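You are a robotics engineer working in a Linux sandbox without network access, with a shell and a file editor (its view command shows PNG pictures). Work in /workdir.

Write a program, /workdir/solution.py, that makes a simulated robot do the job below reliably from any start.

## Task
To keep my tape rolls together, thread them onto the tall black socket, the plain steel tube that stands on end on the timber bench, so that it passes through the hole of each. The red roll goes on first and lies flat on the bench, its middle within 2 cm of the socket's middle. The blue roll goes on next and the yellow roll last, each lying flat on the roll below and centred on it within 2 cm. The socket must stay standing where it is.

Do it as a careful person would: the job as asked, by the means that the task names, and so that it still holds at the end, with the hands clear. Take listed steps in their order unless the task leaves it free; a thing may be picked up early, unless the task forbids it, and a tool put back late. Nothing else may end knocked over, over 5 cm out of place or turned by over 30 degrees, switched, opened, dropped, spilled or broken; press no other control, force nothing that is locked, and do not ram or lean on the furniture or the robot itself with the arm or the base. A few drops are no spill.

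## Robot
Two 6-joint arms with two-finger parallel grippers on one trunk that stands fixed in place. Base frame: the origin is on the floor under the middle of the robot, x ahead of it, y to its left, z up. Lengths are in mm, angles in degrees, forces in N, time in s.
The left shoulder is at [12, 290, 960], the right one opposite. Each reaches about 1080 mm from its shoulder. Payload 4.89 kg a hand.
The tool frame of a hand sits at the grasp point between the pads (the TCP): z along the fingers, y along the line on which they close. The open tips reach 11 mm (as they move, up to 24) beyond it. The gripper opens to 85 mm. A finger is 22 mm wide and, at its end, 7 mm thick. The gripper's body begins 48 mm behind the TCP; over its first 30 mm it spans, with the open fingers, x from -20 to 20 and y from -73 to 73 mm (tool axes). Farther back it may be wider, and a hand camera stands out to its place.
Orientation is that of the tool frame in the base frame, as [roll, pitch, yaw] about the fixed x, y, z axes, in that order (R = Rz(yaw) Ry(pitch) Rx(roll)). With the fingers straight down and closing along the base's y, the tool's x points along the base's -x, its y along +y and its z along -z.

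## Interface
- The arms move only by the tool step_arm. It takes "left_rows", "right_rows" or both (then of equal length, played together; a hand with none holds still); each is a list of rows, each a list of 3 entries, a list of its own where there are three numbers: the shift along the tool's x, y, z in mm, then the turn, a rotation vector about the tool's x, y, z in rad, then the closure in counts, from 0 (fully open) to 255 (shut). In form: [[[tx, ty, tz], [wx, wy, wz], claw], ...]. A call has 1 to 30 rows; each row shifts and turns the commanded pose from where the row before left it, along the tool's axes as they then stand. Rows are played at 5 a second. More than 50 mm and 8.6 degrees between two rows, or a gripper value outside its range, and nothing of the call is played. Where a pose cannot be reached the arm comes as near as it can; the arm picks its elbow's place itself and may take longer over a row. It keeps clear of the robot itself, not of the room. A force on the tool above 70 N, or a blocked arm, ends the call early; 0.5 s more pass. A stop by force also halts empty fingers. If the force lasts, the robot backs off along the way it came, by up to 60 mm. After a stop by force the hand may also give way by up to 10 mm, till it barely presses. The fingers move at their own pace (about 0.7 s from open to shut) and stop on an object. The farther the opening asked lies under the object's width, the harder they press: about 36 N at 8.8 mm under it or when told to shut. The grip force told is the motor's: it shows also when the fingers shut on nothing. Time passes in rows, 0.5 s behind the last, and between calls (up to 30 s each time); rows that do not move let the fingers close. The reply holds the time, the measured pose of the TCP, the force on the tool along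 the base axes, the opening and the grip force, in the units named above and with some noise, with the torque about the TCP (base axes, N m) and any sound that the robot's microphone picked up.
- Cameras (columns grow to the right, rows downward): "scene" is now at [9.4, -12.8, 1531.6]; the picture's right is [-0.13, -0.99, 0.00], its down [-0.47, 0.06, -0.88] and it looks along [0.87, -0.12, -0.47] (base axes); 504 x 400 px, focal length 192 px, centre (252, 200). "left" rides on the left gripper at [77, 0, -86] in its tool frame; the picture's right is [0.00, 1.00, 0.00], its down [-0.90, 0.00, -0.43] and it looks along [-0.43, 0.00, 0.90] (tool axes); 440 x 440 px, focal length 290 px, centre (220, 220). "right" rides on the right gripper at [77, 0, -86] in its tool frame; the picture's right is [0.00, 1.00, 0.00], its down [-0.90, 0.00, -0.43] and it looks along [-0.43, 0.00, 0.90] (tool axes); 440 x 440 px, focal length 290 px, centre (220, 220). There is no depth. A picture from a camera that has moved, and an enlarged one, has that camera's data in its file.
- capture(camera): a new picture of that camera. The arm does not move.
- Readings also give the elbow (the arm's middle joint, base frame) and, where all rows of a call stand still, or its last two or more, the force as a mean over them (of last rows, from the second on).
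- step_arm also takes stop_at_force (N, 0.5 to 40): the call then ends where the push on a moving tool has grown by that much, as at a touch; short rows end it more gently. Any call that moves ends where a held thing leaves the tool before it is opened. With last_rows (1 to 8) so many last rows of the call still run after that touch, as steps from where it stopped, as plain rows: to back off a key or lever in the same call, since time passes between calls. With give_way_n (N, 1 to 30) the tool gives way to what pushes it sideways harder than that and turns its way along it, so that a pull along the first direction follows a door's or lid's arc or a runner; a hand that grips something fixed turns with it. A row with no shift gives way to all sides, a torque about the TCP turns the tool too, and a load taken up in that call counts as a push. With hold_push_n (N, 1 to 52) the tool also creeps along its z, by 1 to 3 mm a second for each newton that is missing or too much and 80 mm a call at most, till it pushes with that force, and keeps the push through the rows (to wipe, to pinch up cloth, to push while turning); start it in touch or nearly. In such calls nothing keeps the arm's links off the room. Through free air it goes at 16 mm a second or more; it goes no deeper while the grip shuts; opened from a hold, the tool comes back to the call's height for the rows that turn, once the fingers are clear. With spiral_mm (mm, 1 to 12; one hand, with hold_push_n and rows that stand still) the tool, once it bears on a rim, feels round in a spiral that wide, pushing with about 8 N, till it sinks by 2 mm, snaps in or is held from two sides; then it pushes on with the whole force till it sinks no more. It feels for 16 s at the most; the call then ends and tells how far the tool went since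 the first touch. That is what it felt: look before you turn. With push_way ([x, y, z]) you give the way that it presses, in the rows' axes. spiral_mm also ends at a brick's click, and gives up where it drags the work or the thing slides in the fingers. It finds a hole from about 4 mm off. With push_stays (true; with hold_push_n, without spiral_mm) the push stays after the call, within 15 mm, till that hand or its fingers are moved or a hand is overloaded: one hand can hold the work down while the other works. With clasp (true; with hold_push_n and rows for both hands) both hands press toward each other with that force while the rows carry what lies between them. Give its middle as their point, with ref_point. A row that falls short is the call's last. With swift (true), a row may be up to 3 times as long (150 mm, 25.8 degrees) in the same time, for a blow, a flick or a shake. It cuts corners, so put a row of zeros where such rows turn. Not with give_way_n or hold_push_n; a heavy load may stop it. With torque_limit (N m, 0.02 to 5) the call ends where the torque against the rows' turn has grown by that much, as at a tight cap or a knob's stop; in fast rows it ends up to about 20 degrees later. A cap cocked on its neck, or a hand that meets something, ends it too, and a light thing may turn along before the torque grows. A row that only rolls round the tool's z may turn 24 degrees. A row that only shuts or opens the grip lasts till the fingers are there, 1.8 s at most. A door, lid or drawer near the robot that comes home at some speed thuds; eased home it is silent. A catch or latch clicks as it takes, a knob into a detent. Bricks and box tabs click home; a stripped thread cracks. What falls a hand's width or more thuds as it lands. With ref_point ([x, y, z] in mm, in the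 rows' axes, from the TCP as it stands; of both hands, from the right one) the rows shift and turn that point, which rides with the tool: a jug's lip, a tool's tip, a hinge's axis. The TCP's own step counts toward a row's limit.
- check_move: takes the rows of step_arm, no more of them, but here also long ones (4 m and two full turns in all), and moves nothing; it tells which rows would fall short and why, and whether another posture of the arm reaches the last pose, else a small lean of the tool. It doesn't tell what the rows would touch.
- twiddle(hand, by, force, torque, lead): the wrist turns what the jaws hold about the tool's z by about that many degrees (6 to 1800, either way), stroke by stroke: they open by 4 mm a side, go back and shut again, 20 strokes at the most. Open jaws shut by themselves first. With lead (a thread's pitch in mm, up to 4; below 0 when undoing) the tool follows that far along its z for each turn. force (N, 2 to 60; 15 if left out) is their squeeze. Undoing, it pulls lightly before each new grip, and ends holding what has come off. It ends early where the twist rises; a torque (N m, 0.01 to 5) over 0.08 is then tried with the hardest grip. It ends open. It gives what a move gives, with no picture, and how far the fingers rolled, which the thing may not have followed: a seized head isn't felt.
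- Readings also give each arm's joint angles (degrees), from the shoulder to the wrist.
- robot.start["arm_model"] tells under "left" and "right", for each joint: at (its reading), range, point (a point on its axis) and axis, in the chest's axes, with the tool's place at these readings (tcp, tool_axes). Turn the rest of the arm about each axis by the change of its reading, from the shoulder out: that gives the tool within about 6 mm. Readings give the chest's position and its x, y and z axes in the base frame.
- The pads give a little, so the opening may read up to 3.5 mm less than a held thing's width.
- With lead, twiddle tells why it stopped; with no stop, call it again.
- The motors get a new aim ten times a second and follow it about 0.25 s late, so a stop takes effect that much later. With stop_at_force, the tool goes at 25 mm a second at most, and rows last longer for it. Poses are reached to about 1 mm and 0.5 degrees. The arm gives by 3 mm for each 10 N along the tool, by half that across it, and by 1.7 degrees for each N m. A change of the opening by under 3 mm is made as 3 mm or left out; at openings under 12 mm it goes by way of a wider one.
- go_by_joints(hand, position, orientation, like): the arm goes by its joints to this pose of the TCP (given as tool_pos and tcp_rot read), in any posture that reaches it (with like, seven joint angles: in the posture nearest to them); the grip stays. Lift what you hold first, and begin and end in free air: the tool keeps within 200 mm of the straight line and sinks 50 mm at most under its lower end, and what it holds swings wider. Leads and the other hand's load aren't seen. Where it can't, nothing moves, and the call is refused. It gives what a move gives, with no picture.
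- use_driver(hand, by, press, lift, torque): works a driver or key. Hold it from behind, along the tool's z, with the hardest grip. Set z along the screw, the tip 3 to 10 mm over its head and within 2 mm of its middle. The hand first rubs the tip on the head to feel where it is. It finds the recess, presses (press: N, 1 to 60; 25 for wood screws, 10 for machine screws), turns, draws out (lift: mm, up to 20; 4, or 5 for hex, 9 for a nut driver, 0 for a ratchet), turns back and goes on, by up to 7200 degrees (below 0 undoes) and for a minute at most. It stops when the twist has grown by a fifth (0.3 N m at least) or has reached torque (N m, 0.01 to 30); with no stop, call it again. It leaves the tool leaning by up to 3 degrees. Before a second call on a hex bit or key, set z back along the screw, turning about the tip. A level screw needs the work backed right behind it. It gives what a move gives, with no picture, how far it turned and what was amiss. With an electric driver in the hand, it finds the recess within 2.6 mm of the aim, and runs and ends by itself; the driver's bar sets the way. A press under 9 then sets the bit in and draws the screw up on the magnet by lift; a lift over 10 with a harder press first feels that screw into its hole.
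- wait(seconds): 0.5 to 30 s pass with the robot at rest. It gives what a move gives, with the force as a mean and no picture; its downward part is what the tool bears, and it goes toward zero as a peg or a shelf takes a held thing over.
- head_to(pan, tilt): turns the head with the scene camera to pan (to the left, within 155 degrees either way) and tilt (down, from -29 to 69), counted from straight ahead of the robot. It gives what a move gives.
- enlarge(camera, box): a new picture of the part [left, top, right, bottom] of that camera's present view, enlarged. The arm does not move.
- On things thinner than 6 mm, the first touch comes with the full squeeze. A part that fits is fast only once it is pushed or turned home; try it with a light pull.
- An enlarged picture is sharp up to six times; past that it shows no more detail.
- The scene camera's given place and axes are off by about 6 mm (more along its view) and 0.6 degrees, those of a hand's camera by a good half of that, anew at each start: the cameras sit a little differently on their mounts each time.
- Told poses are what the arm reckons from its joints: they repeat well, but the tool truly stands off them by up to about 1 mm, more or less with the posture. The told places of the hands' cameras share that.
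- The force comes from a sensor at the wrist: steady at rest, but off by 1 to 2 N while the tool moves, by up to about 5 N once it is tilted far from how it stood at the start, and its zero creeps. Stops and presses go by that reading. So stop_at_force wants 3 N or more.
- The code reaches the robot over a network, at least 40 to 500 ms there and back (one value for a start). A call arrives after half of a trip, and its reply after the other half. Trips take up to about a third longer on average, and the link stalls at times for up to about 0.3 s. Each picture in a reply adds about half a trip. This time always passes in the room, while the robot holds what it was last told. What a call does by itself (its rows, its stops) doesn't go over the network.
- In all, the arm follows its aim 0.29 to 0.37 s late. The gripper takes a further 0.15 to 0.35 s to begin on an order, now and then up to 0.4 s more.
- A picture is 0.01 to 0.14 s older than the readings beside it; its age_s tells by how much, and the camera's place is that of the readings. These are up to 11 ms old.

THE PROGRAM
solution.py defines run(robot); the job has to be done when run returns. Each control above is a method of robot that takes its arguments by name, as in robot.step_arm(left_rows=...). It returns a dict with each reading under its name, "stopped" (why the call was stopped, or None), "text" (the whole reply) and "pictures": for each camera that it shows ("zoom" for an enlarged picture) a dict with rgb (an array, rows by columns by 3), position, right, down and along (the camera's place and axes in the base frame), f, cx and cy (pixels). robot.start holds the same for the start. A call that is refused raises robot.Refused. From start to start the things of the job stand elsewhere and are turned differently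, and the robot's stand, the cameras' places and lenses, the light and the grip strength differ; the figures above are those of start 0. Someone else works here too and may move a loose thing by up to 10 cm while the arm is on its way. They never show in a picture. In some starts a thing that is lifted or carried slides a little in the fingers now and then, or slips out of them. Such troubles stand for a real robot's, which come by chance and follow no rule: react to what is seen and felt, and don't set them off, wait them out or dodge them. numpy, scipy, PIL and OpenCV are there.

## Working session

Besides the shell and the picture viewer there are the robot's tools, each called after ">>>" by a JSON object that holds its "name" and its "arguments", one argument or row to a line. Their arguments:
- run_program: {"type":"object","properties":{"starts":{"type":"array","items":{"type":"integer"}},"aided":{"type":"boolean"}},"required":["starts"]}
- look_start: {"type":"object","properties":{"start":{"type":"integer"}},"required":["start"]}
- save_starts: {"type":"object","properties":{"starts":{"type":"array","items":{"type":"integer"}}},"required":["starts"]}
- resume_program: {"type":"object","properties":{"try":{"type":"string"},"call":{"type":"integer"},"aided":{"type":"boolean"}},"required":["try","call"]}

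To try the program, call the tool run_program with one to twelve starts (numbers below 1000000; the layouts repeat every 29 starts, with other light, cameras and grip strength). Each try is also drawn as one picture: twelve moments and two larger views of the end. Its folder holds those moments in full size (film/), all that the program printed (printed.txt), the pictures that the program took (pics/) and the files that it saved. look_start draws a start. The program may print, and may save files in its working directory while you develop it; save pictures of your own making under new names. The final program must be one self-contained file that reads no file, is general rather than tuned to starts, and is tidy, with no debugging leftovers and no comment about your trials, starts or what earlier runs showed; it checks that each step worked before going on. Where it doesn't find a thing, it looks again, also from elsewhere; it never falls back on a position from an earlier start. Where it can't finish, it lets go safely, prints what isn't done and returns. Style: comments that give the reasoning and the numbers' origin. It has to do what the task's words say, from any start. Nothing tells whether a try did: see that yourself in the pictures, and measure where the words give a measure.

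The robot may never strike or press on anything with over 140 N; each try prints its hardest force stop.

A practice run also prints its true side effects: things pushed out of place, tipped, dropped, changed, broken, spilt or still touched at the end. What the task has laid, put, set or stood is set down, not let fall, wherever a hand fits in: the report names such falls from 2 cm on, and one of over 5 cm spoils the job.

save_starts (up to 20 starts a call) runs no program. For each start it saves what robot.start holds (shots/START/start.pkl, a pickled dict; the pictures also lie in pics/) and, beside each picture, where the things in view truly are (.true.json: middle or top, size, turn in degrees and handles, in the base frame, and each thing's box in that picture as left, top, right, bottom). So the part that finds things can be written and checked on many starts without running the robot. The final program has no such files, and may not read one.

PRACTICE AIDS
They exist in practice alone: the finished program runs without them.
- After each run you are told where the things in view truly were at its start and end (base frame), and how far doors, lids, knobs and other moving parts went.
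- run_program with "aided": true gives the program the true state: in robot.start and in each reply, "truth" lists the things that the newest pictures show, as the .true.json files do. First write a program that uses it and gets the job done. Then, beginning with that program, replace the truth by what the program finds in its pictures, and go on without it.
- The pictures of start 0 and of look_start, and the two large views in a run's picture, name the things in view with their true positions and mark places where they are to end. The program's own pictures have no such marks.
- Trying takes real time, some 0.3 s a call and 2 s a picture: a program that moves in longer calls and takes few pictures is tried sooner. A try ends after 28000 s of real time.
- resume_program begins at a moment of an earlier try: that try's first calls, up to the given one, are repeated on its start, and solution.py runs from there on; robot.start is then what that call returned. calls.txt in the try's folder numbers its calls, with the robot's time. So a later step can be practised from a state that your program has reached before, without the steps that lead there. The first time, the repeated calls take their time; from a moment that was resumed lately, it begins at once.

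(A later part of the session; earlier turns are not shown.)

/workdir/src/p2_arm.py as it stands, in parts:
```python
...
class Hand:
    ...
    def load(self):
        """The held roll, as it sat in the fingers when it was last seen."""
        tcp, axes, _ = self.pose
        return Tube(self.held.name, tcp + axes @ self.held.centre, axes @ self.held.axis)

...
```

>>> {"name": "run_program", "arguments": {
  "starts": [65,66,67,68,69,70,71,72,73,74],
  "aided": false
}}

```text
start 65: the program ran to its end; ended at 286 s after 140 calls; force stops 0; side effects: none; picture: runs/026_start65/film.png
truly, at the start (base frame, mm): tape roll middle [680.0, 150.0, 1080.0], turned -90.0 degrees; tape roll middle [751.0, -214.0, 1080.0], turned 169.0 degrees; tape roll middle [626.0, -41.0, 1080.0], turned 157.0 degrees; impact socket middle [831.0, -30.0, 1107.0], turned -90.0 degrees; polish tin middle [670.0, 310.0, 1130.0], turned -90.0 degrees; shop rag middle [644.0, -200.0, 1071.0], its own corners [[591.0, -101.0, 1071.0], [599.0, -300.0, 1071.0], [604.0, -302.0, 1073.0], [592.0, -104.0, 1074.0]], 52% lying open
truly, at the end (base frame, mm): tape roll middle [828.0, -29.0, 1080.0], turned -105.0 degrees; tape roll middle [828.0, -30.0, 1099.0], turned -166.0 degrees; tape roll middle [829.0, -30.0, 1118.0], turned 155.0 degrees; impact socket middle [831.0, -30.0, 1107.0], turned -90.0 degrees; shop rag middle [644.0, -200.0, 1071.0], its own corners [[591.0, -101.0, 1071.0], [599.0, -300.0, 1071.0], [604.0, -302.0, 1073.0], [592.0, -104.0, 1074.0]], 52% lying open; hardware pack middle [720.0, -400.0, 1125.0], turned -76.0 degrees; screwdriver middle [630.0, 790.0, 1084.0], turned -90.0 degrees; funnel middle [670.0, 600.0, 1140.0],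 turned -90.0 degrees; flashlight middle [683.0, 720.0, 1088.0], turned -90.0 degrees; tackle box lid latch middle [783.0, 600.0, 1295.0], turned to 0.0 degrees (shut 0.0, open 70.0); wax tin middle [680.0, 470.0, 1135.0], turned -90.0 degrees; clamp middle [900.0, -335.0, 1195.0], turned -90.0 degrees
truly, parts that move: tackle box lid latch turns from 0 (shut) to 70 (open) degrees: 0 at the start, 0 to 0 on the way, 0 at the end; black tool case lid turns from 0 (shut) to 105 (open) degrees: -0 at the start, -0 to -0 on the way, -0 at the end
the blue roll slipped out of the fingers
the blue roll slipped out of the fingers
the yellow roll slipped out of the fingers
The red, blue and yellow rolls lie on the socket in that order.

start 66: the program ran to its end; ended at 175 s after 83 calls; force stops 0; side effects: none; picture: runs/026_start66/film.png
truly, at the start (base frame, mm): tape roll middle [747.0, 255.0, 1080.0], turned 63.0 degrees; tape roll middle [797.0, -100.0, 1080.0], turned 128.0 degrees; tape roll middle [636.0, 1.0, 1080.0], turned -171.0 degrees; impact socket middle [817.0, 35.0, 1107.0], turned -90.0 degrees; shop rag middle [644.0, -150.0, 1071.0], its own corners [[591.0, -51.0, 1071.0], [599.0, -250.0, 1071.0], [604.0, -252.0, 1073.0], [592.0, -54.0, 1074.0]], 52% lying open; polish tin middle [670.0, 360.0, 1130.0], turned -90.0 degrees
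truly, at the end (base frame, mm): tape roll middle [814.0, 34.0, 1080.0], turned 44.0 degrees; tape roll middle [813.0, 34.0, 1099.0], turned 134.0 degrees; tape roll middle [816.0, 35.0, 1118.0], turned -176.0 degrees; impact socket middle [817.0, 35.0, 1107.0], turned -90.0 degrees; hardware pack middle [720.0, -350.0, 1125.0], turned -76.0 degrees; shop rag middle [644.0, -150.0, 1071.0], its own corners [[591.0, -51.0, 1071.0], [599.0, -250.0, 1071.0], [604.0, -252.0, 1073.0], [592.0, -54.0, 1074.0]], 52% lying open; funnel middle [670.0, 650.0, 1140.0], turned -90.0 degrees; flashlight middle [683.0, 770.0, 1088.0], turned -90.0 degrees; screwdriver middle [630.0, 840.0, 1084.0], turned -90.0 degrees; tackle box lid latch middle [783.0, 650.0, 1295.0], turned to 0.0 degrees (shut 0.0, open 70.0); wax tin middle [680.0, 520.0, 1135.0], turned -90.0 degrees; tape roll middle [823.0, -550.0, 1203.0], turned -90.0 degrees; clamp middle [900.0, -285.0, 1195.0], turned -90.0 degrees; screwdriver middle [630.0, -670.0, 1085.0], turned -90.0 degrees
truly, parts that move: tackle box lid latch turns from 0 (shut) to 70 (open) degrees: 0 at the start, 0 to 0 on the way, 0 at the end; tackle box second drawer slides from 0 (shut) to 134 (open) mm: 0 at the start, 0 to 0 on the way, 0 at the end; tackle box top drawer slides from 0 (shut) to 134 (open) mm: 0 at the start, 0 to 0 on the way, 0 at the end; tackle box bottom drawer slides from 0 (shut) to 134 (open) mm: 0 at the start, 0 to 0 on the way, 0 at the end; black tool case lid turns from 0 (shut) to 105 (open) degrees: -0 at the start, -0 to -0 on the way, -0 at the end
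The red, blue and yellow rolls lie on the socket in that order.

start 67: the program ran to its end; ended at 233 s after 122 calls; force stops 0; side effects: none; picture: runs/026_start67/film.png
truly, at the start (base frame, mm): tape roll middle [714.0, 183.0, 1080.0], turned 121.0 degrees; tape roll middle [770.0, -120.0, 1080.0], turned -90.0 degrees; tape roll middle [662.0, 38.0, 1080.0], turned 111.0 degrees; impact socket middle [880.0, -2.0, 1107.0], turned -90.0 degrees; shop rag middle [644.0, -200.0, 1071.0], its own corners [[591.0, -101.0, 1071.0], [599.0, -300.0, 1071.0], [604.0, -302.0, 1073.0], [592.0, -104.0, 1074.0]], 52% lying open; polish tin middle [670.0, 310.0, 1130.0], turned -90.0 degrees
truly, at the end (base frame, mm): tape roll middle [878.0, -3.0, 1080.0], turned 107.0 degrees; tape roll middle [878.0, -2.0, 1099.0], turned -84.0 degrees; tape roll middle [878.0, -1.0, 1118.0], turned 101.0 degrees; impact socket middle [880.0, -2.0, 1107.0], turned -90.0 degrees; shop rag middle [644.0, -200.0, 1071.0], its own corners [[591.0, -101.0, 1071.0], [599.0, -300.0, 1071.0], [604.0, -302.0, 1073.0], [592.0, -104.0, 1074.0]], 52% lying open; hardware pack middle [720.0, -400.0, 1125.0], turned -76.0 degrees; screwdriver middle [630.0, 790.0, 1084.0], turned -90.0 degrees; funnel middle [670.0, 600.0, 1140.0], turned -90.0 degrees; flashlight middle [683.0, 720.0, 1088.0], turned -90.0 degrees; tackle box lid latch middle [783.0, 600.0, 1295.0], turned to 0.0 degrees (shut 0.0, open 70.0); wax tin middle [680.0, 470.0, 1135.0], turned -90.0 degrees; clamp middle [900.0, -335.0, 1195.0], turned -90.0 degrees
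truly, parts that move: tackle box lid latch turns from 0 (shut) to 70 (open) degrees: 0 at the start, 0 to 0 on the way, 0 at the end; tackle box top drawer slides from 0 (shut) to 134 (open) mm: 0 at the start, 0 to 0 on the way, 0 at the end; tackle box second drawer slides from 0 (shut) to 134 (open) mm: 0 at the start, 0 to 0 on the way, 0 at the end; tackle box bottom drawer slides from 0 (shut) to 134 (open) mm: 0 at the start, 0 to 0 on the way, 0 at the end; black tool case lid turns from 0 (shut) to 105 (open) degrees: -0 at the start, -0 to -0 on the way, -0 at the end
the blue roll slipped out of the fingers
the yellow roll slipped out of the fingers
The red, blue and yellow rolls lie on the socket in that order.

start 68: the program ran to its end; ended at 205 s after 99 calls; force stops 0; side effects: none; picture: runs/026_start68/film.png
truly, at the start (base frame, mm): tape roll middle [708.0, 199.0, 1080.0], turned -121.0 degrees; tape roll middle [807.0, -148.0, 1080.0], turned 165.0 degrees; tape roll middle [658.0, 44.0, 1080.0], turned 83.0 degrees; impact socket middle [807.0, -34.0, 1107.0], turned -90.0 degrees; shop rag middle [644.0, -200.0, 1071.0], its own corners [[591.0, -101.0, 1071.0], [599.0, -300.0, 1071.0], [604.0, -302.0, 1073.0], [592.0, -104.0, 1074.0]], 52% lying open; polish tin middle [670.0, 310.0, 1130.0], turned -90.0 degrees
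truly, at the end (base frame, mm): tape roll middle [805.0, -33.0, 1080.0], turned 179.0 degrees; tape roll middle [803.0, -35.0, 1099.0], turned 170.0 degrees; tape roll middle [804.0, -34.0, 1118.0], turned 79.0 degrees; impact socket middle [807.0, -34.0, 1107.0], turned -90.0 degrees; shop rag middle [644.0, -200.0, 1071.0], its own corners [[591.0, -101.0, 1071.0], [599.0, -300.0, 1071.0], [604.0, -302.0, 1073.0], [592.0, -104.0, 1074.0]], 52% lying open; hardware pack middle [720.0, -400.0, 1125.0], turned -76.0 degrees; screwdriver middle [630.0, 790.0, 1084.0], turned -90.0 degrees; funnel middle [670.0, 600.0, 1140.0], turned -90.0 degrees; flashlight middle [683.0, 720.0, 1088.0], turned -90.0 degrees; tackle box lid latch middle [783.0, 600.0, 1295.0], turned to 0.0 degrees (shut 0.0, open 70.0); wax tin middle [680.0, 470.0, 1135.0], turned -90.0 degrees; clamp middle [900.0, -335.0, 1195.0], turned -90.0 degrees
truly, parts that move: tackle box lid latch turns from 0 (shut) to 70 (open) degrees: 0 at the start, 0 to 0 on the way, 0 at the end; tackle box top drawer slides from 0 (shut) to 134 (open) mm: 0 at the start, 0 to 0 on the way, 0 at the end; tackle box second drawer slides from 0 (shut) to 134 (open) mm: 0 at the start, 0 to 0 on the way, 0 at the end; tackle box bottom drawer slides from 0 (shut) to 134 (open) mm: 0 at the start, 0 to 0 on the way, 0 at the end; black tool case lid turns from 0 (shut) to 105 (open) degrees: -0 at the start, -0 to -0 on the way, -0 at the end
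the yellow roll slipped out of the fingers
The red, blue and yellow rolls lie on the socket in that order.

start 69: the program ran to its end; ended at 215 s after 103 calls; force stops 0; side effects: none; picture: runs/026_start69/film.png
truly, at the start (base frame, mm): tape roll middle [756.0, 242.0, 1080.0], turned -48.0 degrees; timber bench middle part top [810.0, 590.0, 1070.0], turned -90.0 degrees; tape roll middle [787.0, -78.0, 1080.0], turned -97.0 degrees; tape roll middle [626.0, 30.0, 1080.0], turned 170.0 degrees; impact socket middle [824.0, 38.0, 1107.0], turned -90.0 degrees; shop rag middle [644.0, -150.0, 1071.0], its own corners [[591.0, -51.0, 1071.0], [599.0, -250.0, 1071.0], [604.0, -252.0, 1073.0], [592.0, -54.0, 1074.0]], 52% lying open; funnel middle [670.0, 650.0, 1140.0], turned -90.0 degrees; wax tin middle [680.0, 520.0, 1135.0], turned -90.0 degrees; flashlight middle [683.0, 770.0, 1088.0], turned -90.0 degrees; screwdriver middle [630.0, 840.0, 1084.0], turned -90.0 degrees; tackle box lid latch middle [783.0, 650.0, 1295.0], turned to 0.0 degrees (shut 0.0, open 70.0)
truly, at the end (base frame, mm): tape roll middle [822.0, 38.0, 1080.0], turned -92.0 degrees; timber bench middle part top [810.0, 590.0, 1070.0], turned -90.0 degrees; tape roll middle [822.0, 38.0, 1099.0], turned -97.0 degrees; tape roll middle [822.0, 38.0, 1118.0], turned 161.0 degrees; impact socket middle [824.0, 38.0, 1107.0], turned -90.0 degrees; hardware pack middle [720.0, -350.0, 1125.0], turned -76.0 degrees; shop rag middle [644.0, -150.0, 1071.0], its own corners [[591.0, -51.0, 1071.0], [599.0, -250.0, 1071.0], [604.0, -252.0, 1073.0], [592.0, -54.0, 1074.0]], 52% lying open; funnel middle [670.0, 650.0, 1140.0], turned -90.0 degrees; flashlight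 middle [683.0, 770.0, 1088.0], turned -90.0 degrees; screwdriver middle [630.0, 840.0, 1084.0], turned -90.0 degrees; tackle box lid latch middle [783.0, 650.0, 1295.0], turned to 0.0 degrees (shut 0.0, open 70.0); wax tin middle [680.0, 520.0, 1135.0], turned -90.0 degrees; tape roll middle [823.0, -550.0, 1203.0], turned -90.0 degrees; clamp middle [900.0, -285.0, 1195.0], turned -90.0 degrees; screwdriver middle [630.0, -670.0, 1085.0], turned -90.0 degrees
truly, parts that move: tackle box lid latch turns from 0 (shut) to 70 (open) degrees: 0 at the start, 0 to 0 on the way, 0 at the end; tackle box top drawer slides from 0 (shut) to 134 (open) mm: 0 at the start, 0 to 0 on the way, 0 at the end; tackle box second drawer slides from 0 (shut) to 134 (open) mm: 0 at the start, 0 to 0 on the way, 0 at the end; tackle box bottom drawer slides from 0 (shut) to 134 (open) mm: 0 at the start, 0 to 0 on the way, 0 at the end; black tool case lid turns from 0 (shut) to 105 (open) degrees: -0 at the start, -0 to -0 on the way, -0 at the end
the yellow roll slipped out of the fingers
The red, blue and yellow rolls lie on the socket in that order.

start 70: the program ran to its end; ended at 185 s after 85 calls; force stops 0; side effects: none; picture: runs/026_start70/film.png
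truly, at the start (base frame, mm): tape roll middle [746.0, 160.0, 1080.0], turned 10.0 degrees; timber bench middle part top [810.0, 490.0, 1070.0], turned -90.0 degrees; tape roll middle [770.0, -170.0, 1080.0], turned -90.0 degrees; tape roll middle [663.0, -75.0, 1080.0], turned -111.0 degrees; impact socket middle [865.0, -52.0, 1107.0], turned -90.0 degrees; funnel middle [670.0, 550.0, 1140.0], turned -90.0 degrees; screwdriver middle [630.0, 740.0, 1084.0], turned -90.0 degrees; flashlight middle [683.0, 670.0, 1088.0], turned -90.0 degrees; shop rag middle [644.0, -250.0, 1071.0], its own corners [[591.0, -151.0, 1071.0], [599.0, -350.0, 1071.0], [604.0, -352.0, 1073.0], [592.0, -154.0, 1074.0]], 52% lying open; wax tin middle [680.0, 420.0, 1135.0], turned -90.0 degrees; tackle box lid latch middle [783.0, 550.0, 1295.0], turned to 0.0 degrees (shut 0.0, open 70.0)
truly, at the end (base frame, mm): tape roll middle [864.0, -52.0, 1080.0], turned -25.0 degrees; timber bench middle part top [810.0, 490.0, 1070.0], turned -90.0 degrees; tape roll middle [862.0, -52.0, 1099.0], turned -85.0 degrees; tape roll middle [862.0, -52.0, 1118.0], turned -116.0 degrees; impact socket middle [865.0, -52.0, 1107.0], turned -90.0 degrees; shop rag middle [644.0, -250.0, 1071.0], its own corners [[591.0, -151.0, 1071.0], [599.0, -350.0, 1071.0], [604.0, -352.0, 1073.0], [592.0, -154.0, 1074.0]], 52% lying open; hardware pack middle [720.0, -450.0, 1125.0], turned -76.0 degrees; screwdriver middle [630.0, 740.0, 1084.0], turned -90.0 degrees; flashlight middle [683.0, 670.0, 1088.0], turned -90.0 degrees; funnel middle [670.0, 550.0, 1140.0], turned -90.0 degrees; tackle box lid latch middle [783.0, 550.0, 1295.0], turned to 0.0 degrees (shut 0.0, open 70.0); bit holder middle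 [630.0, 950.0, 1082.0], turned -90.0 degrees; clamp middle [900.0, -385.0, 1195.0], turned -90.0 degrees
truly, parts that move: tackle box lid latch turns from 0 (shut) to 70 (open) degrees: 0 at the start, 0 to 0 on the way, 0 at the end; tackle box top drawer slides from 0 (shut) to 134 (open) mm: 0 at the start, 0 to 0 on the way, 0 at the end; tackle box second drawer slides from 0 (shut) to 134 (open) mm: 0 at the start, 0 to 0 on the way, 0 at the end; tackle box bottom drawer slides from 0 (shut) to 134 (open) mm: 0 at the start, 0 to 0 on the way, 0 at the end; black tool case lid turns from 0 (shut) to 105 (open) degrees: -0 at the start, -0 to -0 on the way, -0 at the end
The red, blue and yellow rolls lie on the socket in that order.

start 71: the program ran to its end; ended at 201 s after 104 calls; force stops 0; side effects: none; picture: runs/026_start71/film.png
truly, at the start (base frame, mm): tape roll middle [711.0, 188.0, 1080.0], turned -84.0 degrees; tape roll middle [764.0, -207.0, 1080.0], turned -49.0 degrees; tape roll middle [680.0, -47.0, 1080.0], turned -85.0 degrees; impact socket middle [856.0, -17.0, 1107.0], turned -90.0 degrees; polish tin middle [670.0, 310.0, 1130.0], turned -90.0 degrees; shop rag middle [644.0, -200.0, 1071.0], its own corners [[591.0, -101.0, 1071.0], [599.0, -300.0, 1071.0], [604.0, -302.0, 1073.0], [592.0, -104.0, 1074.0]], 52% lying open
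truly, at the end (base frame, mm): tape roll middle [853.0, -17.0, 1080.0], turned -103.0 degrees; tape roll middle [854.0, -17.0, 1099.0], turned -31.0 degrees; tape roll middle [854.0, -17.0, 1118.0], turned -85.0 degrees; impact socket middle [856.0, -17.0, 1107.0], turned -90.0 degrees; shop rag middle [644.0, -200.0, 1071.0], its own corners [[591.0, -101.0, 1071.0], [599.0, -300.0, 1071.0], [604.0, -302.0, 1073.0], [592.0, -104.0, 1074.0]], 52% lying open; hardware pack middle [720.0, -400.0, 1125.0], turned -76.0 degrees; screwdriver middle [630.0, 790.0, 1084.0], turned -90.0 degrees; funnel middle [670.0, 600.0, 1140.0], turned -90.0 degrees; flashlight middle [683.0, 720.0, 1088.0], turned -90.0 degrees; tackle box lid latch middle [783.0, 600.0, 1295.0], turned to 0.0 degrees (shut 0.0, open 70.0); wax tin middle [680.0, 470.0, 1135.0], turned -90.0 degrees; clamp middle [900.0, -335.0, 1195.0], turned -90.0 degrees
truly, parts that move: tackle box lid latch turns from 0 (shut) to 70 (open) degrees: 0 at the start, 0 to 0 on the way, 0 at the end; tackle box second drawer slides from 0 (shut) to 134 (open) mm: 0 at the start, 0 to 0 on the way, 0 at the end; tackle box top drawer slides from 0 (shut) to 134 (open) mm: 0 at the start, 0 to 0 on the way, 0 at the end; tackle box bottom drawer slides from 0 (shut) to 134 (open) mm: 0 at the start, 0 to 0 on the way, 0 at the end; black tool case lid turns from 0 (shut) to 105 (open) degrees: -0 at the start, -0 to -0 on the way, -0 at the end
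the red roll slipped out of the fingers
The red, blue and yellow rolls lie on the socket in that order.

start 72: the program ran to its end; ended at 193 s after 89 calls; force stops 0; side effects: none; picture: runs/026_start72/film.png
truly, at the start (base frame, mm): tape roll middle [758.0, 156.0, 1080.0], turned 92.0 degrees; tape roll middle [820.0, -70.0, 1080.0], turned -90.0 degrees; tape roll middle [700.0, 50.0, 1080.0], turned -90.0 degrees; impact socket middle [808.0, 25.0, 1107.0], turned -90.0 degrees; shop rag middle [694.0, -150.0, 1071.0], its own corners [[641.0, -51.0, 1071.0], [649.0, -250.0, 1071.0], [654.0, -252.0, 1073.0], [642.0, -54.0, 1074.0]], 52% lying open
truly, at the end (base frame, mm): tape roll middle [806.0, 27.0, 1080.0], turned 43.0 degrees; tape roll middle [806.0, 24.0, 1099.0], turned -95.0 degrees; tape roll middle [806.0, 25.0, 1118.0], turned -95.0 degrees; impact socket middle [808.0, 25.0, 1107.0], turned -90.0 degrees; hardware pack middle [770.0, -350.0, 1125.0], turned -76.0 degrees; shop rag middle [694.0, -150.0, 1071.0], its own corners [[641.0, -51.0, 1071.0], [649.0, -250.0, 1071.0], [654.0, -252.0, 1073.0], [642.0, -54.0, 1074.0]], 52% lying open; funnel middle [720.0, 650.0, 1140.0], turned -90.0 degrees; screwdriver middle [680.0, 840.0, 1084.0], turned -90.0 degrees; flashlight middle [733.0, 770.0, 1088.0], turned -90.0 degrees; wax tin middle [730.0, 520.0, 1135.0], turned -90.0 degrees
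truly, parts that move: black tool case lid turns from 0 (shut) to 105 (open) degrees: -0 at the start, -0 to -0 on the way, -0 at the end
The red, blue and yellow rolls lie on the socket in that order.

start 73: the program ran to its end; ended at 193 s after 101 calls; force stops 0; side effects: none; picture: runs/026_start73/film.png
truly, at the start (base frame, mm): tape roll middle [722.0, 195.0, 1080.0], turned -167.0 degrees; tape roll middle [785.0, -139.0, 1080.0], turned 5.0 degrees; tape roll middle [668.0, -25.0, 1080.0], turned -95.0 degrees; impact socket middle [844.0, 2.0, 1107.0], turned -90.0 degrees; shop rag middle [644.0, -200.0, 1071.0], its own corners [[591.0, -101.0, 1071.0], [599.0, -300.0, 1071.0], [604.0, -302.0, 1073.0], [592.0, -104.0, 1074.0]], 52% lying open; polish tin middle [670.0, 310.0, 1130.0], turned -90.0 degrees
truly, at the end (base frame, mm): tape roll middle [842.0, 2.0, 1080.0], turned 173.0 degrees; tape roll middle [841.0, 2.0, 1099.0], turned 8.0 degrees; tape roll middle [841.0, 1.0, 1118.0], turned -100.0 degrees; impact socket middle [844.0, 2.0, 1107.0], turned -90.0 degrees; shop rag middle [644.0, -200.0, 1071.0], its own corners [[591.0, -101.0, 1071.0], [599.0, -300.0, 1071.0], [604.0, -302.0, 1073.0], [592.0, -104.0, 1074.0]], 52% lying open; hardware pack middle [720.0, -400.0, 1125.0], turned -76.0 degrees; funnel middle [670.0, 600.0, 1140.0], turned -90.0 degrees; flashlight middle [683.0, 720.0, 1088.0], turned -90.0 degrees; tackle box lid latch middle [783.0, 600.0, 1295.0], turned to 0.0 degrees (shut 0.0, open 70.0); wax tin middle [680.0, 470.0, 1135.0], turned -90.0 degrees; clamp middle [900.0, -335.0, 1195.0], turned -90.0 degrees
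truly, parts that move: tackle box lid latch turns from 0 (shut) to 70 (open) degrees: 0 at the start, 0 to 0 on the way, 0 at the end; tackle box second drawer slides from 0 (shut) to 134 (open) mm: 0 at the start, 0 to 0 on the way, 0 at the end; tackle box top drawer slides from 0 (shut) to 134 (open) mm: 0 at the start, 0 to 0 on the way, 0 at the end; tackle box bottom drawer slides from 0 (shut) to 134 (open) mm: 0 at the start, 0 to 0 on the way, 0 at the end; black tool case lid turns from 0 (shut) to 105 (open) degrees: -0 at the start, -0 to -0 on the way, -0 at the end
the blue roll slipped out of the fingers
The red, blue and yellow rolls lie on the socket in that order.

start 74: the program ran to its end; ended at 162 s after 83 calls; force stops 0; side effects: none; picture: runs/026_start74/film.png
truly, at the start (base frame, mm): tape roll middle [673.0, 236.0, 1080.0], turned 37.0 degrees; tape roll middle [773.0, -194.0, 1080.0], turned -61.0 degrees; tape roll middle [649.0, 115.0, 1080.0], turned 97.0 degrees; impact socket middle [897.0, 8.0, 1107.0], turned -90.0 degrees; shop rag middle [644.0, -150.0, 1071.0], its own corners [[591.0, -51.0, 1071.0], [599.0, -250.0, 1071.0], [604.0, -252.0, 1073.0], [592.0, -54.0, 1074.0]], 52% lying open; polish tin middle [670.0, 360.0, 1130.0], turned -90.0 degrees
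truly, at the end (base frame, mm): tape roll middle [896.0, 8.0, 1080.0], turned 37.0 degrees; tape roll middle [894.0, 8.0, 1099.0], turned -36.0 degrees; tape roll middle [895.0, 8.0, 1118.0], turned 82.0 degrees; impact socket middle [897.0, 8.0, 1107.0], turned -90.0 degrees; hardware pack middle [720.0, -350.0, 1125.0], turned -76.0 degrees; shop rag middle [644.0, -150.0, 1071.0], its own corners [[591.0, -51.0, 1071.0], [599.0, -250.0, 1071.0], [604.0, -252.0, 1073.0], [592.0, -54.0, 1074.0]], 52% lying open; funnel middle [670.0, 650.0, 1140.0], turned -90.0 degrees; flashlight middle [683.0, 770.0, 1088.0], turned -90.0 degrees; tackle box lid latch middle [783.0, 650.0, 1295.0], turned to 0.0 degrees (shut 0.0, open 70.0); wax tin middle [680.0, 520.0, 1135.0], turned -90.0 degrees; tape roll middle [823.0, -550.0, 1203.0], turned -90.0 degrees; clamp middle [900.0, -285.0, 1195.0], turned -90.0 degrees; screwdriver middle [630.0, -670.0, 1085.0], turned -90.0 degrees
truly, parts that move: tackle box lid latch turns from 0 (shut) to 70 (open) degrees: 0 at the start, 0 to 0 on the way, 0 at the end; tackle box second drawer slides from 0 (shut) to 134 (open) mm: 0 at the start, 0 to 0 on the way, 0 at the end; tackle box top drawer slides from 0 (shut) to 134 (open) mm: 0 at the start, 0 to 0 on the way, 0 at the end; tackle box bottom drawer slides from 0 (shut) to 134 (open) mm: 0 at the start, 0 to 0 on the way, 0 at the end; black tool case lid turns from 0 (shut) to 105 (open) degrees: -0 at the start, -0 to -0 on the way, -0 at the end
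The red, blue and yellow rolls lie on the socket in that order.
```

```bash
cd /workdir && md5sum solution.py runs/026_start*/solution.py && grep -c slipped runs/026_start*/printed.txt && ls runs/026_start65/film && ls runs/026_start65/pics | tail -8
```

```text
896e36bf6d5aba7645fcf22acaa3ce31  solution.py
896e36bf6d5aba7645fcf22acaa3ce31  runs/026_start65/solution.py
896e36bf6d5aba7645fcf22acaa3ce31  runs/026_start66/solution.py
896e36bf6d5aba7645fcf22acaa3ce31  runs/026_start67/solution.py
896e36bf6d5aba7645fcf22acaa3ce31  runs/026_start68/solution.py
896e36bf6d5aba7645fcf22acaa3ce31  runs/026_start69/solution.py
896e36bf6d5aba7645fcf22acaa3ce31  runs/026_start70/solution.py
896e36bf6d5aba7645fcf22acaa3ce31  runs/026_start71/solution.py
896e36bf6d5aba7645fcf22acaa3ce31  runs/026_start72/solution.py
896e36bf6d5aba7645fcf22acaa3ce31  runs/026_start73/solution.py
896e36bf6d5aba7645fcf22acaa3ce31  runs/026_start74/solution.py
runs/026_start65/printed.txt:3
runs/026_start66/printed.txt:0
runs/026_start67/printed.txt:2
runs/026_start68/printed.txt:1
runs/026_start69/printed.txt:1
runs/026_start70/printed.txt:0
runs/026_start71/printed.txt:1
runs/026_start72/printed.txt:0
runs/026_start73/printed.txt:1
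runs/026_start74/printed.txt:0
00_0s.png
01_17s.png
02_38s.png
03_55s.png
04_75s.png
05_97s.png
06_127s.png
07_152s.png
08_180s.png
09_216s.png
10_255s.png
11_286s.png
165_right.json
165_right.png
167_right.json
167_right.png
169_right.json
169_right.png
171_right.json
171_right.png
```

```bash
cd /workdir && cat > /tmp/ends.py <<'EOF'
import glob
from PIL import Image, ImageDraw
W=400
sheet=Image.new('RGB',(W*4,W*3))
for i,s in enumerate(range(65,75)):
    p=sorted(glob.glob(f'runs/026_start{s}/pics/*.png'))[-1]
    im=Image.open(p).convert('RGB').resize((W,W))
    ImageDraw.Draw(im).text((5,5),f'{s} {p.split("/")[-1]}',fill=(255,255,255))
    sheet.paste(im,((i%4)*W,(i//4)*W))
sheet.save('v/ends_026.png')
EOF
python3 /tmp/ends.py
```

```text
(no output)
```

View /workdir/v/ends_026.png

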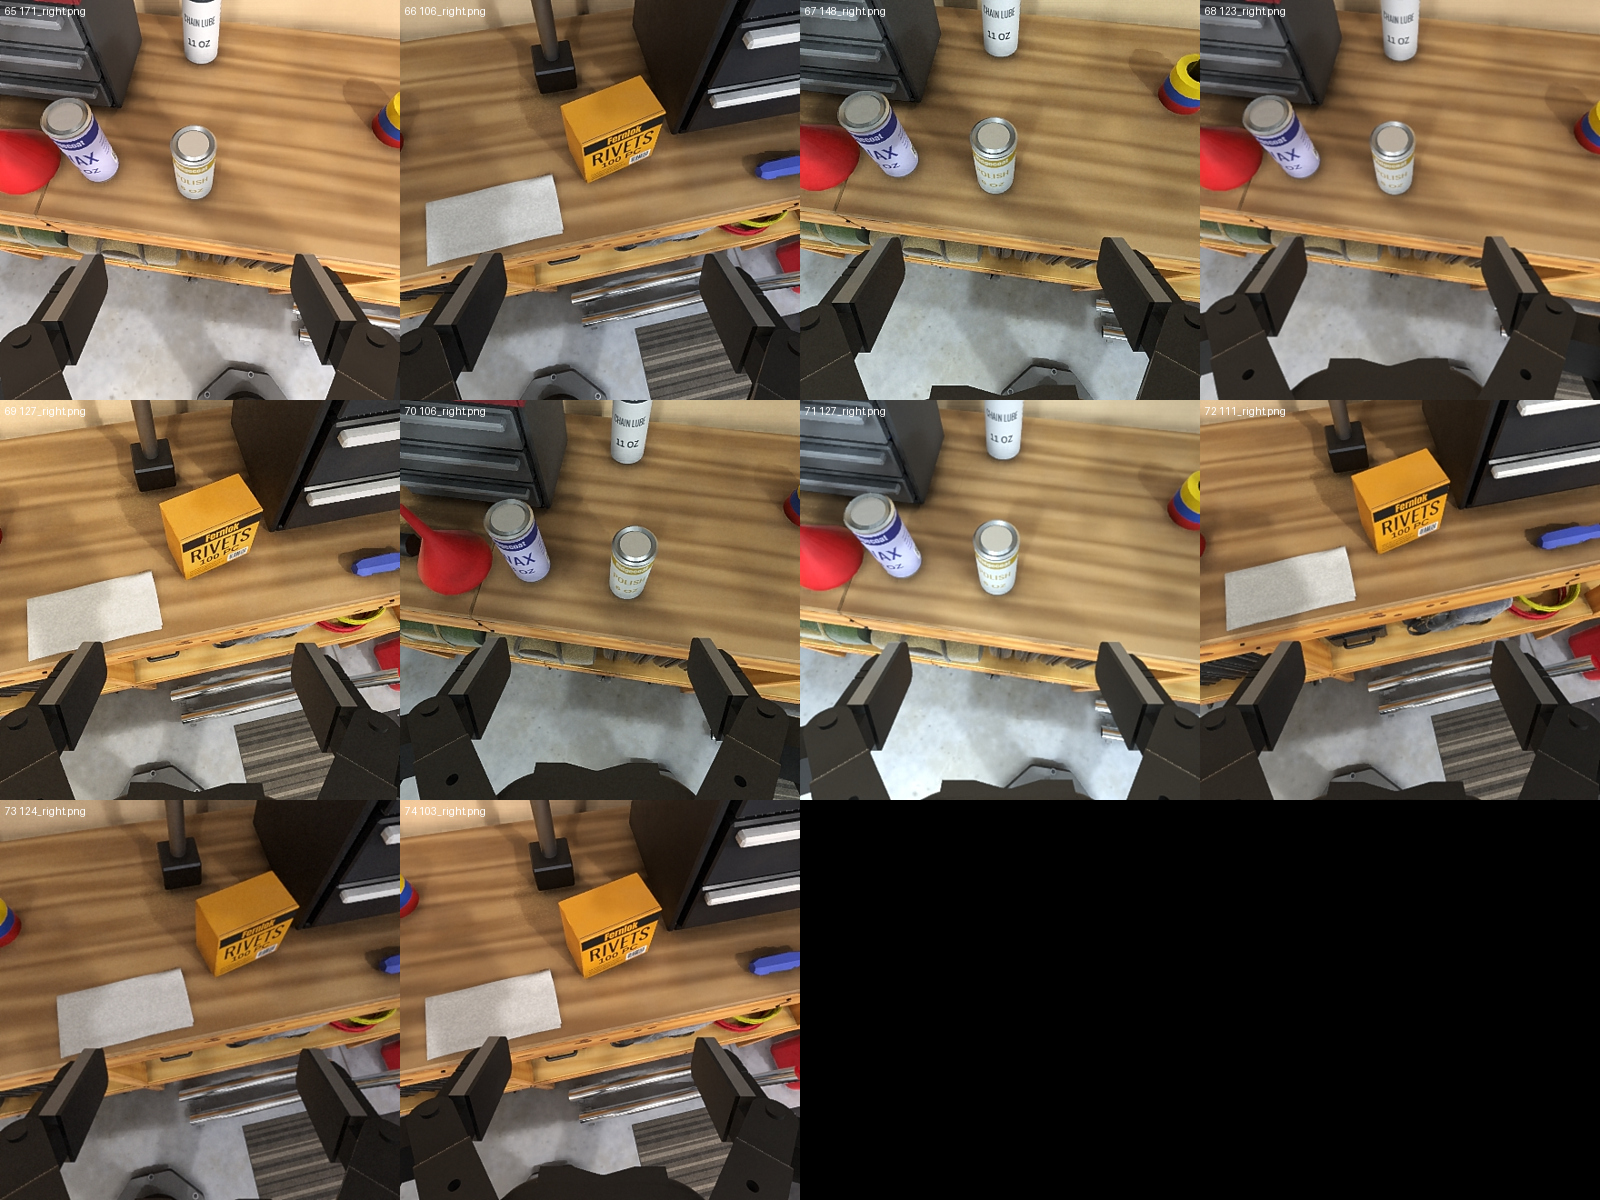

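```bash
cd /workdir && cat runs/026_start65/pics/171_right.json | head -c 600; echo; cat > /tmp/ends.py <<'EOF'
import glob, json, numpy as np
from PIL import Image, ImageDraw
S={65:(831,-30),66:(817,35),67:(880,-2),68:(807,-34),69:(824,38),70:(865,-52),71:(856,-17),72:(808,25),73:(844,2),74:(897,8)}
W=300
sheet=Image.new('RGB',(W*5,W*2))
for i,(s,xy) in enumerate(S.items()):
    for p in sorted(glob.glob(f'runs/026_start{s}/pics/*.png'))[::-1]:
        c=json.load(open(p[:-4]+'.json'))
        d=np.array([*xy,1105.])-np.array(c['position'])
        z=d@np.array(c['along'])
        u=c['cx']+c['f']*(d@np.array(c['right']))/z; v=c['cy']+c['f']*(d@np.array(c['down']))/z
        r=c['f']*65/z
        im=Image.open(p).convert('RGB')
        if z>0 and r<u<im.width-r and r<v<im.height-r: break
    im=im.crop((int(u-r),int(v-r),int(u+r),int(v+r))).resize((W,W),Image.LANCZOS)
    ImageDraw.Draw(im).text((5,5),f'{s} {p.split("/")[-1]}',fill=(255,255,255))
    sheet.paste(im,((i%5)*W,(i//5)*W))
sheet.save('v/stacks_026.png')
EOF
python3 /tmp/ends.py
```

```text
{"position": [490.0, 279.0, 1464.3], "right": [0.1374, -0.9905, 0.0008], "down": [-0.9258, -0.1287, -0.3554], "along": [0.3521, 0.0481, -0.9347], "f": 290.5, "cx": 220.0, "cy": 220.0, "age_s": 0.025}
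```

View /workdir/v/stacks_026.png

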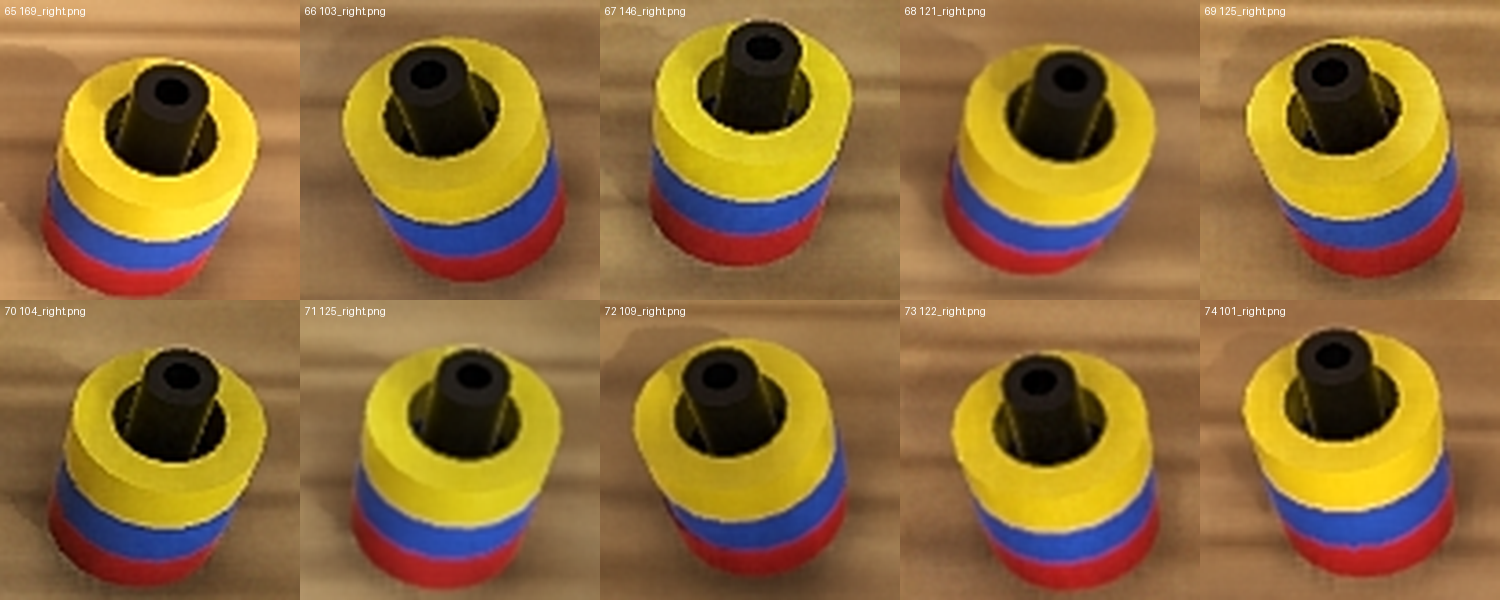

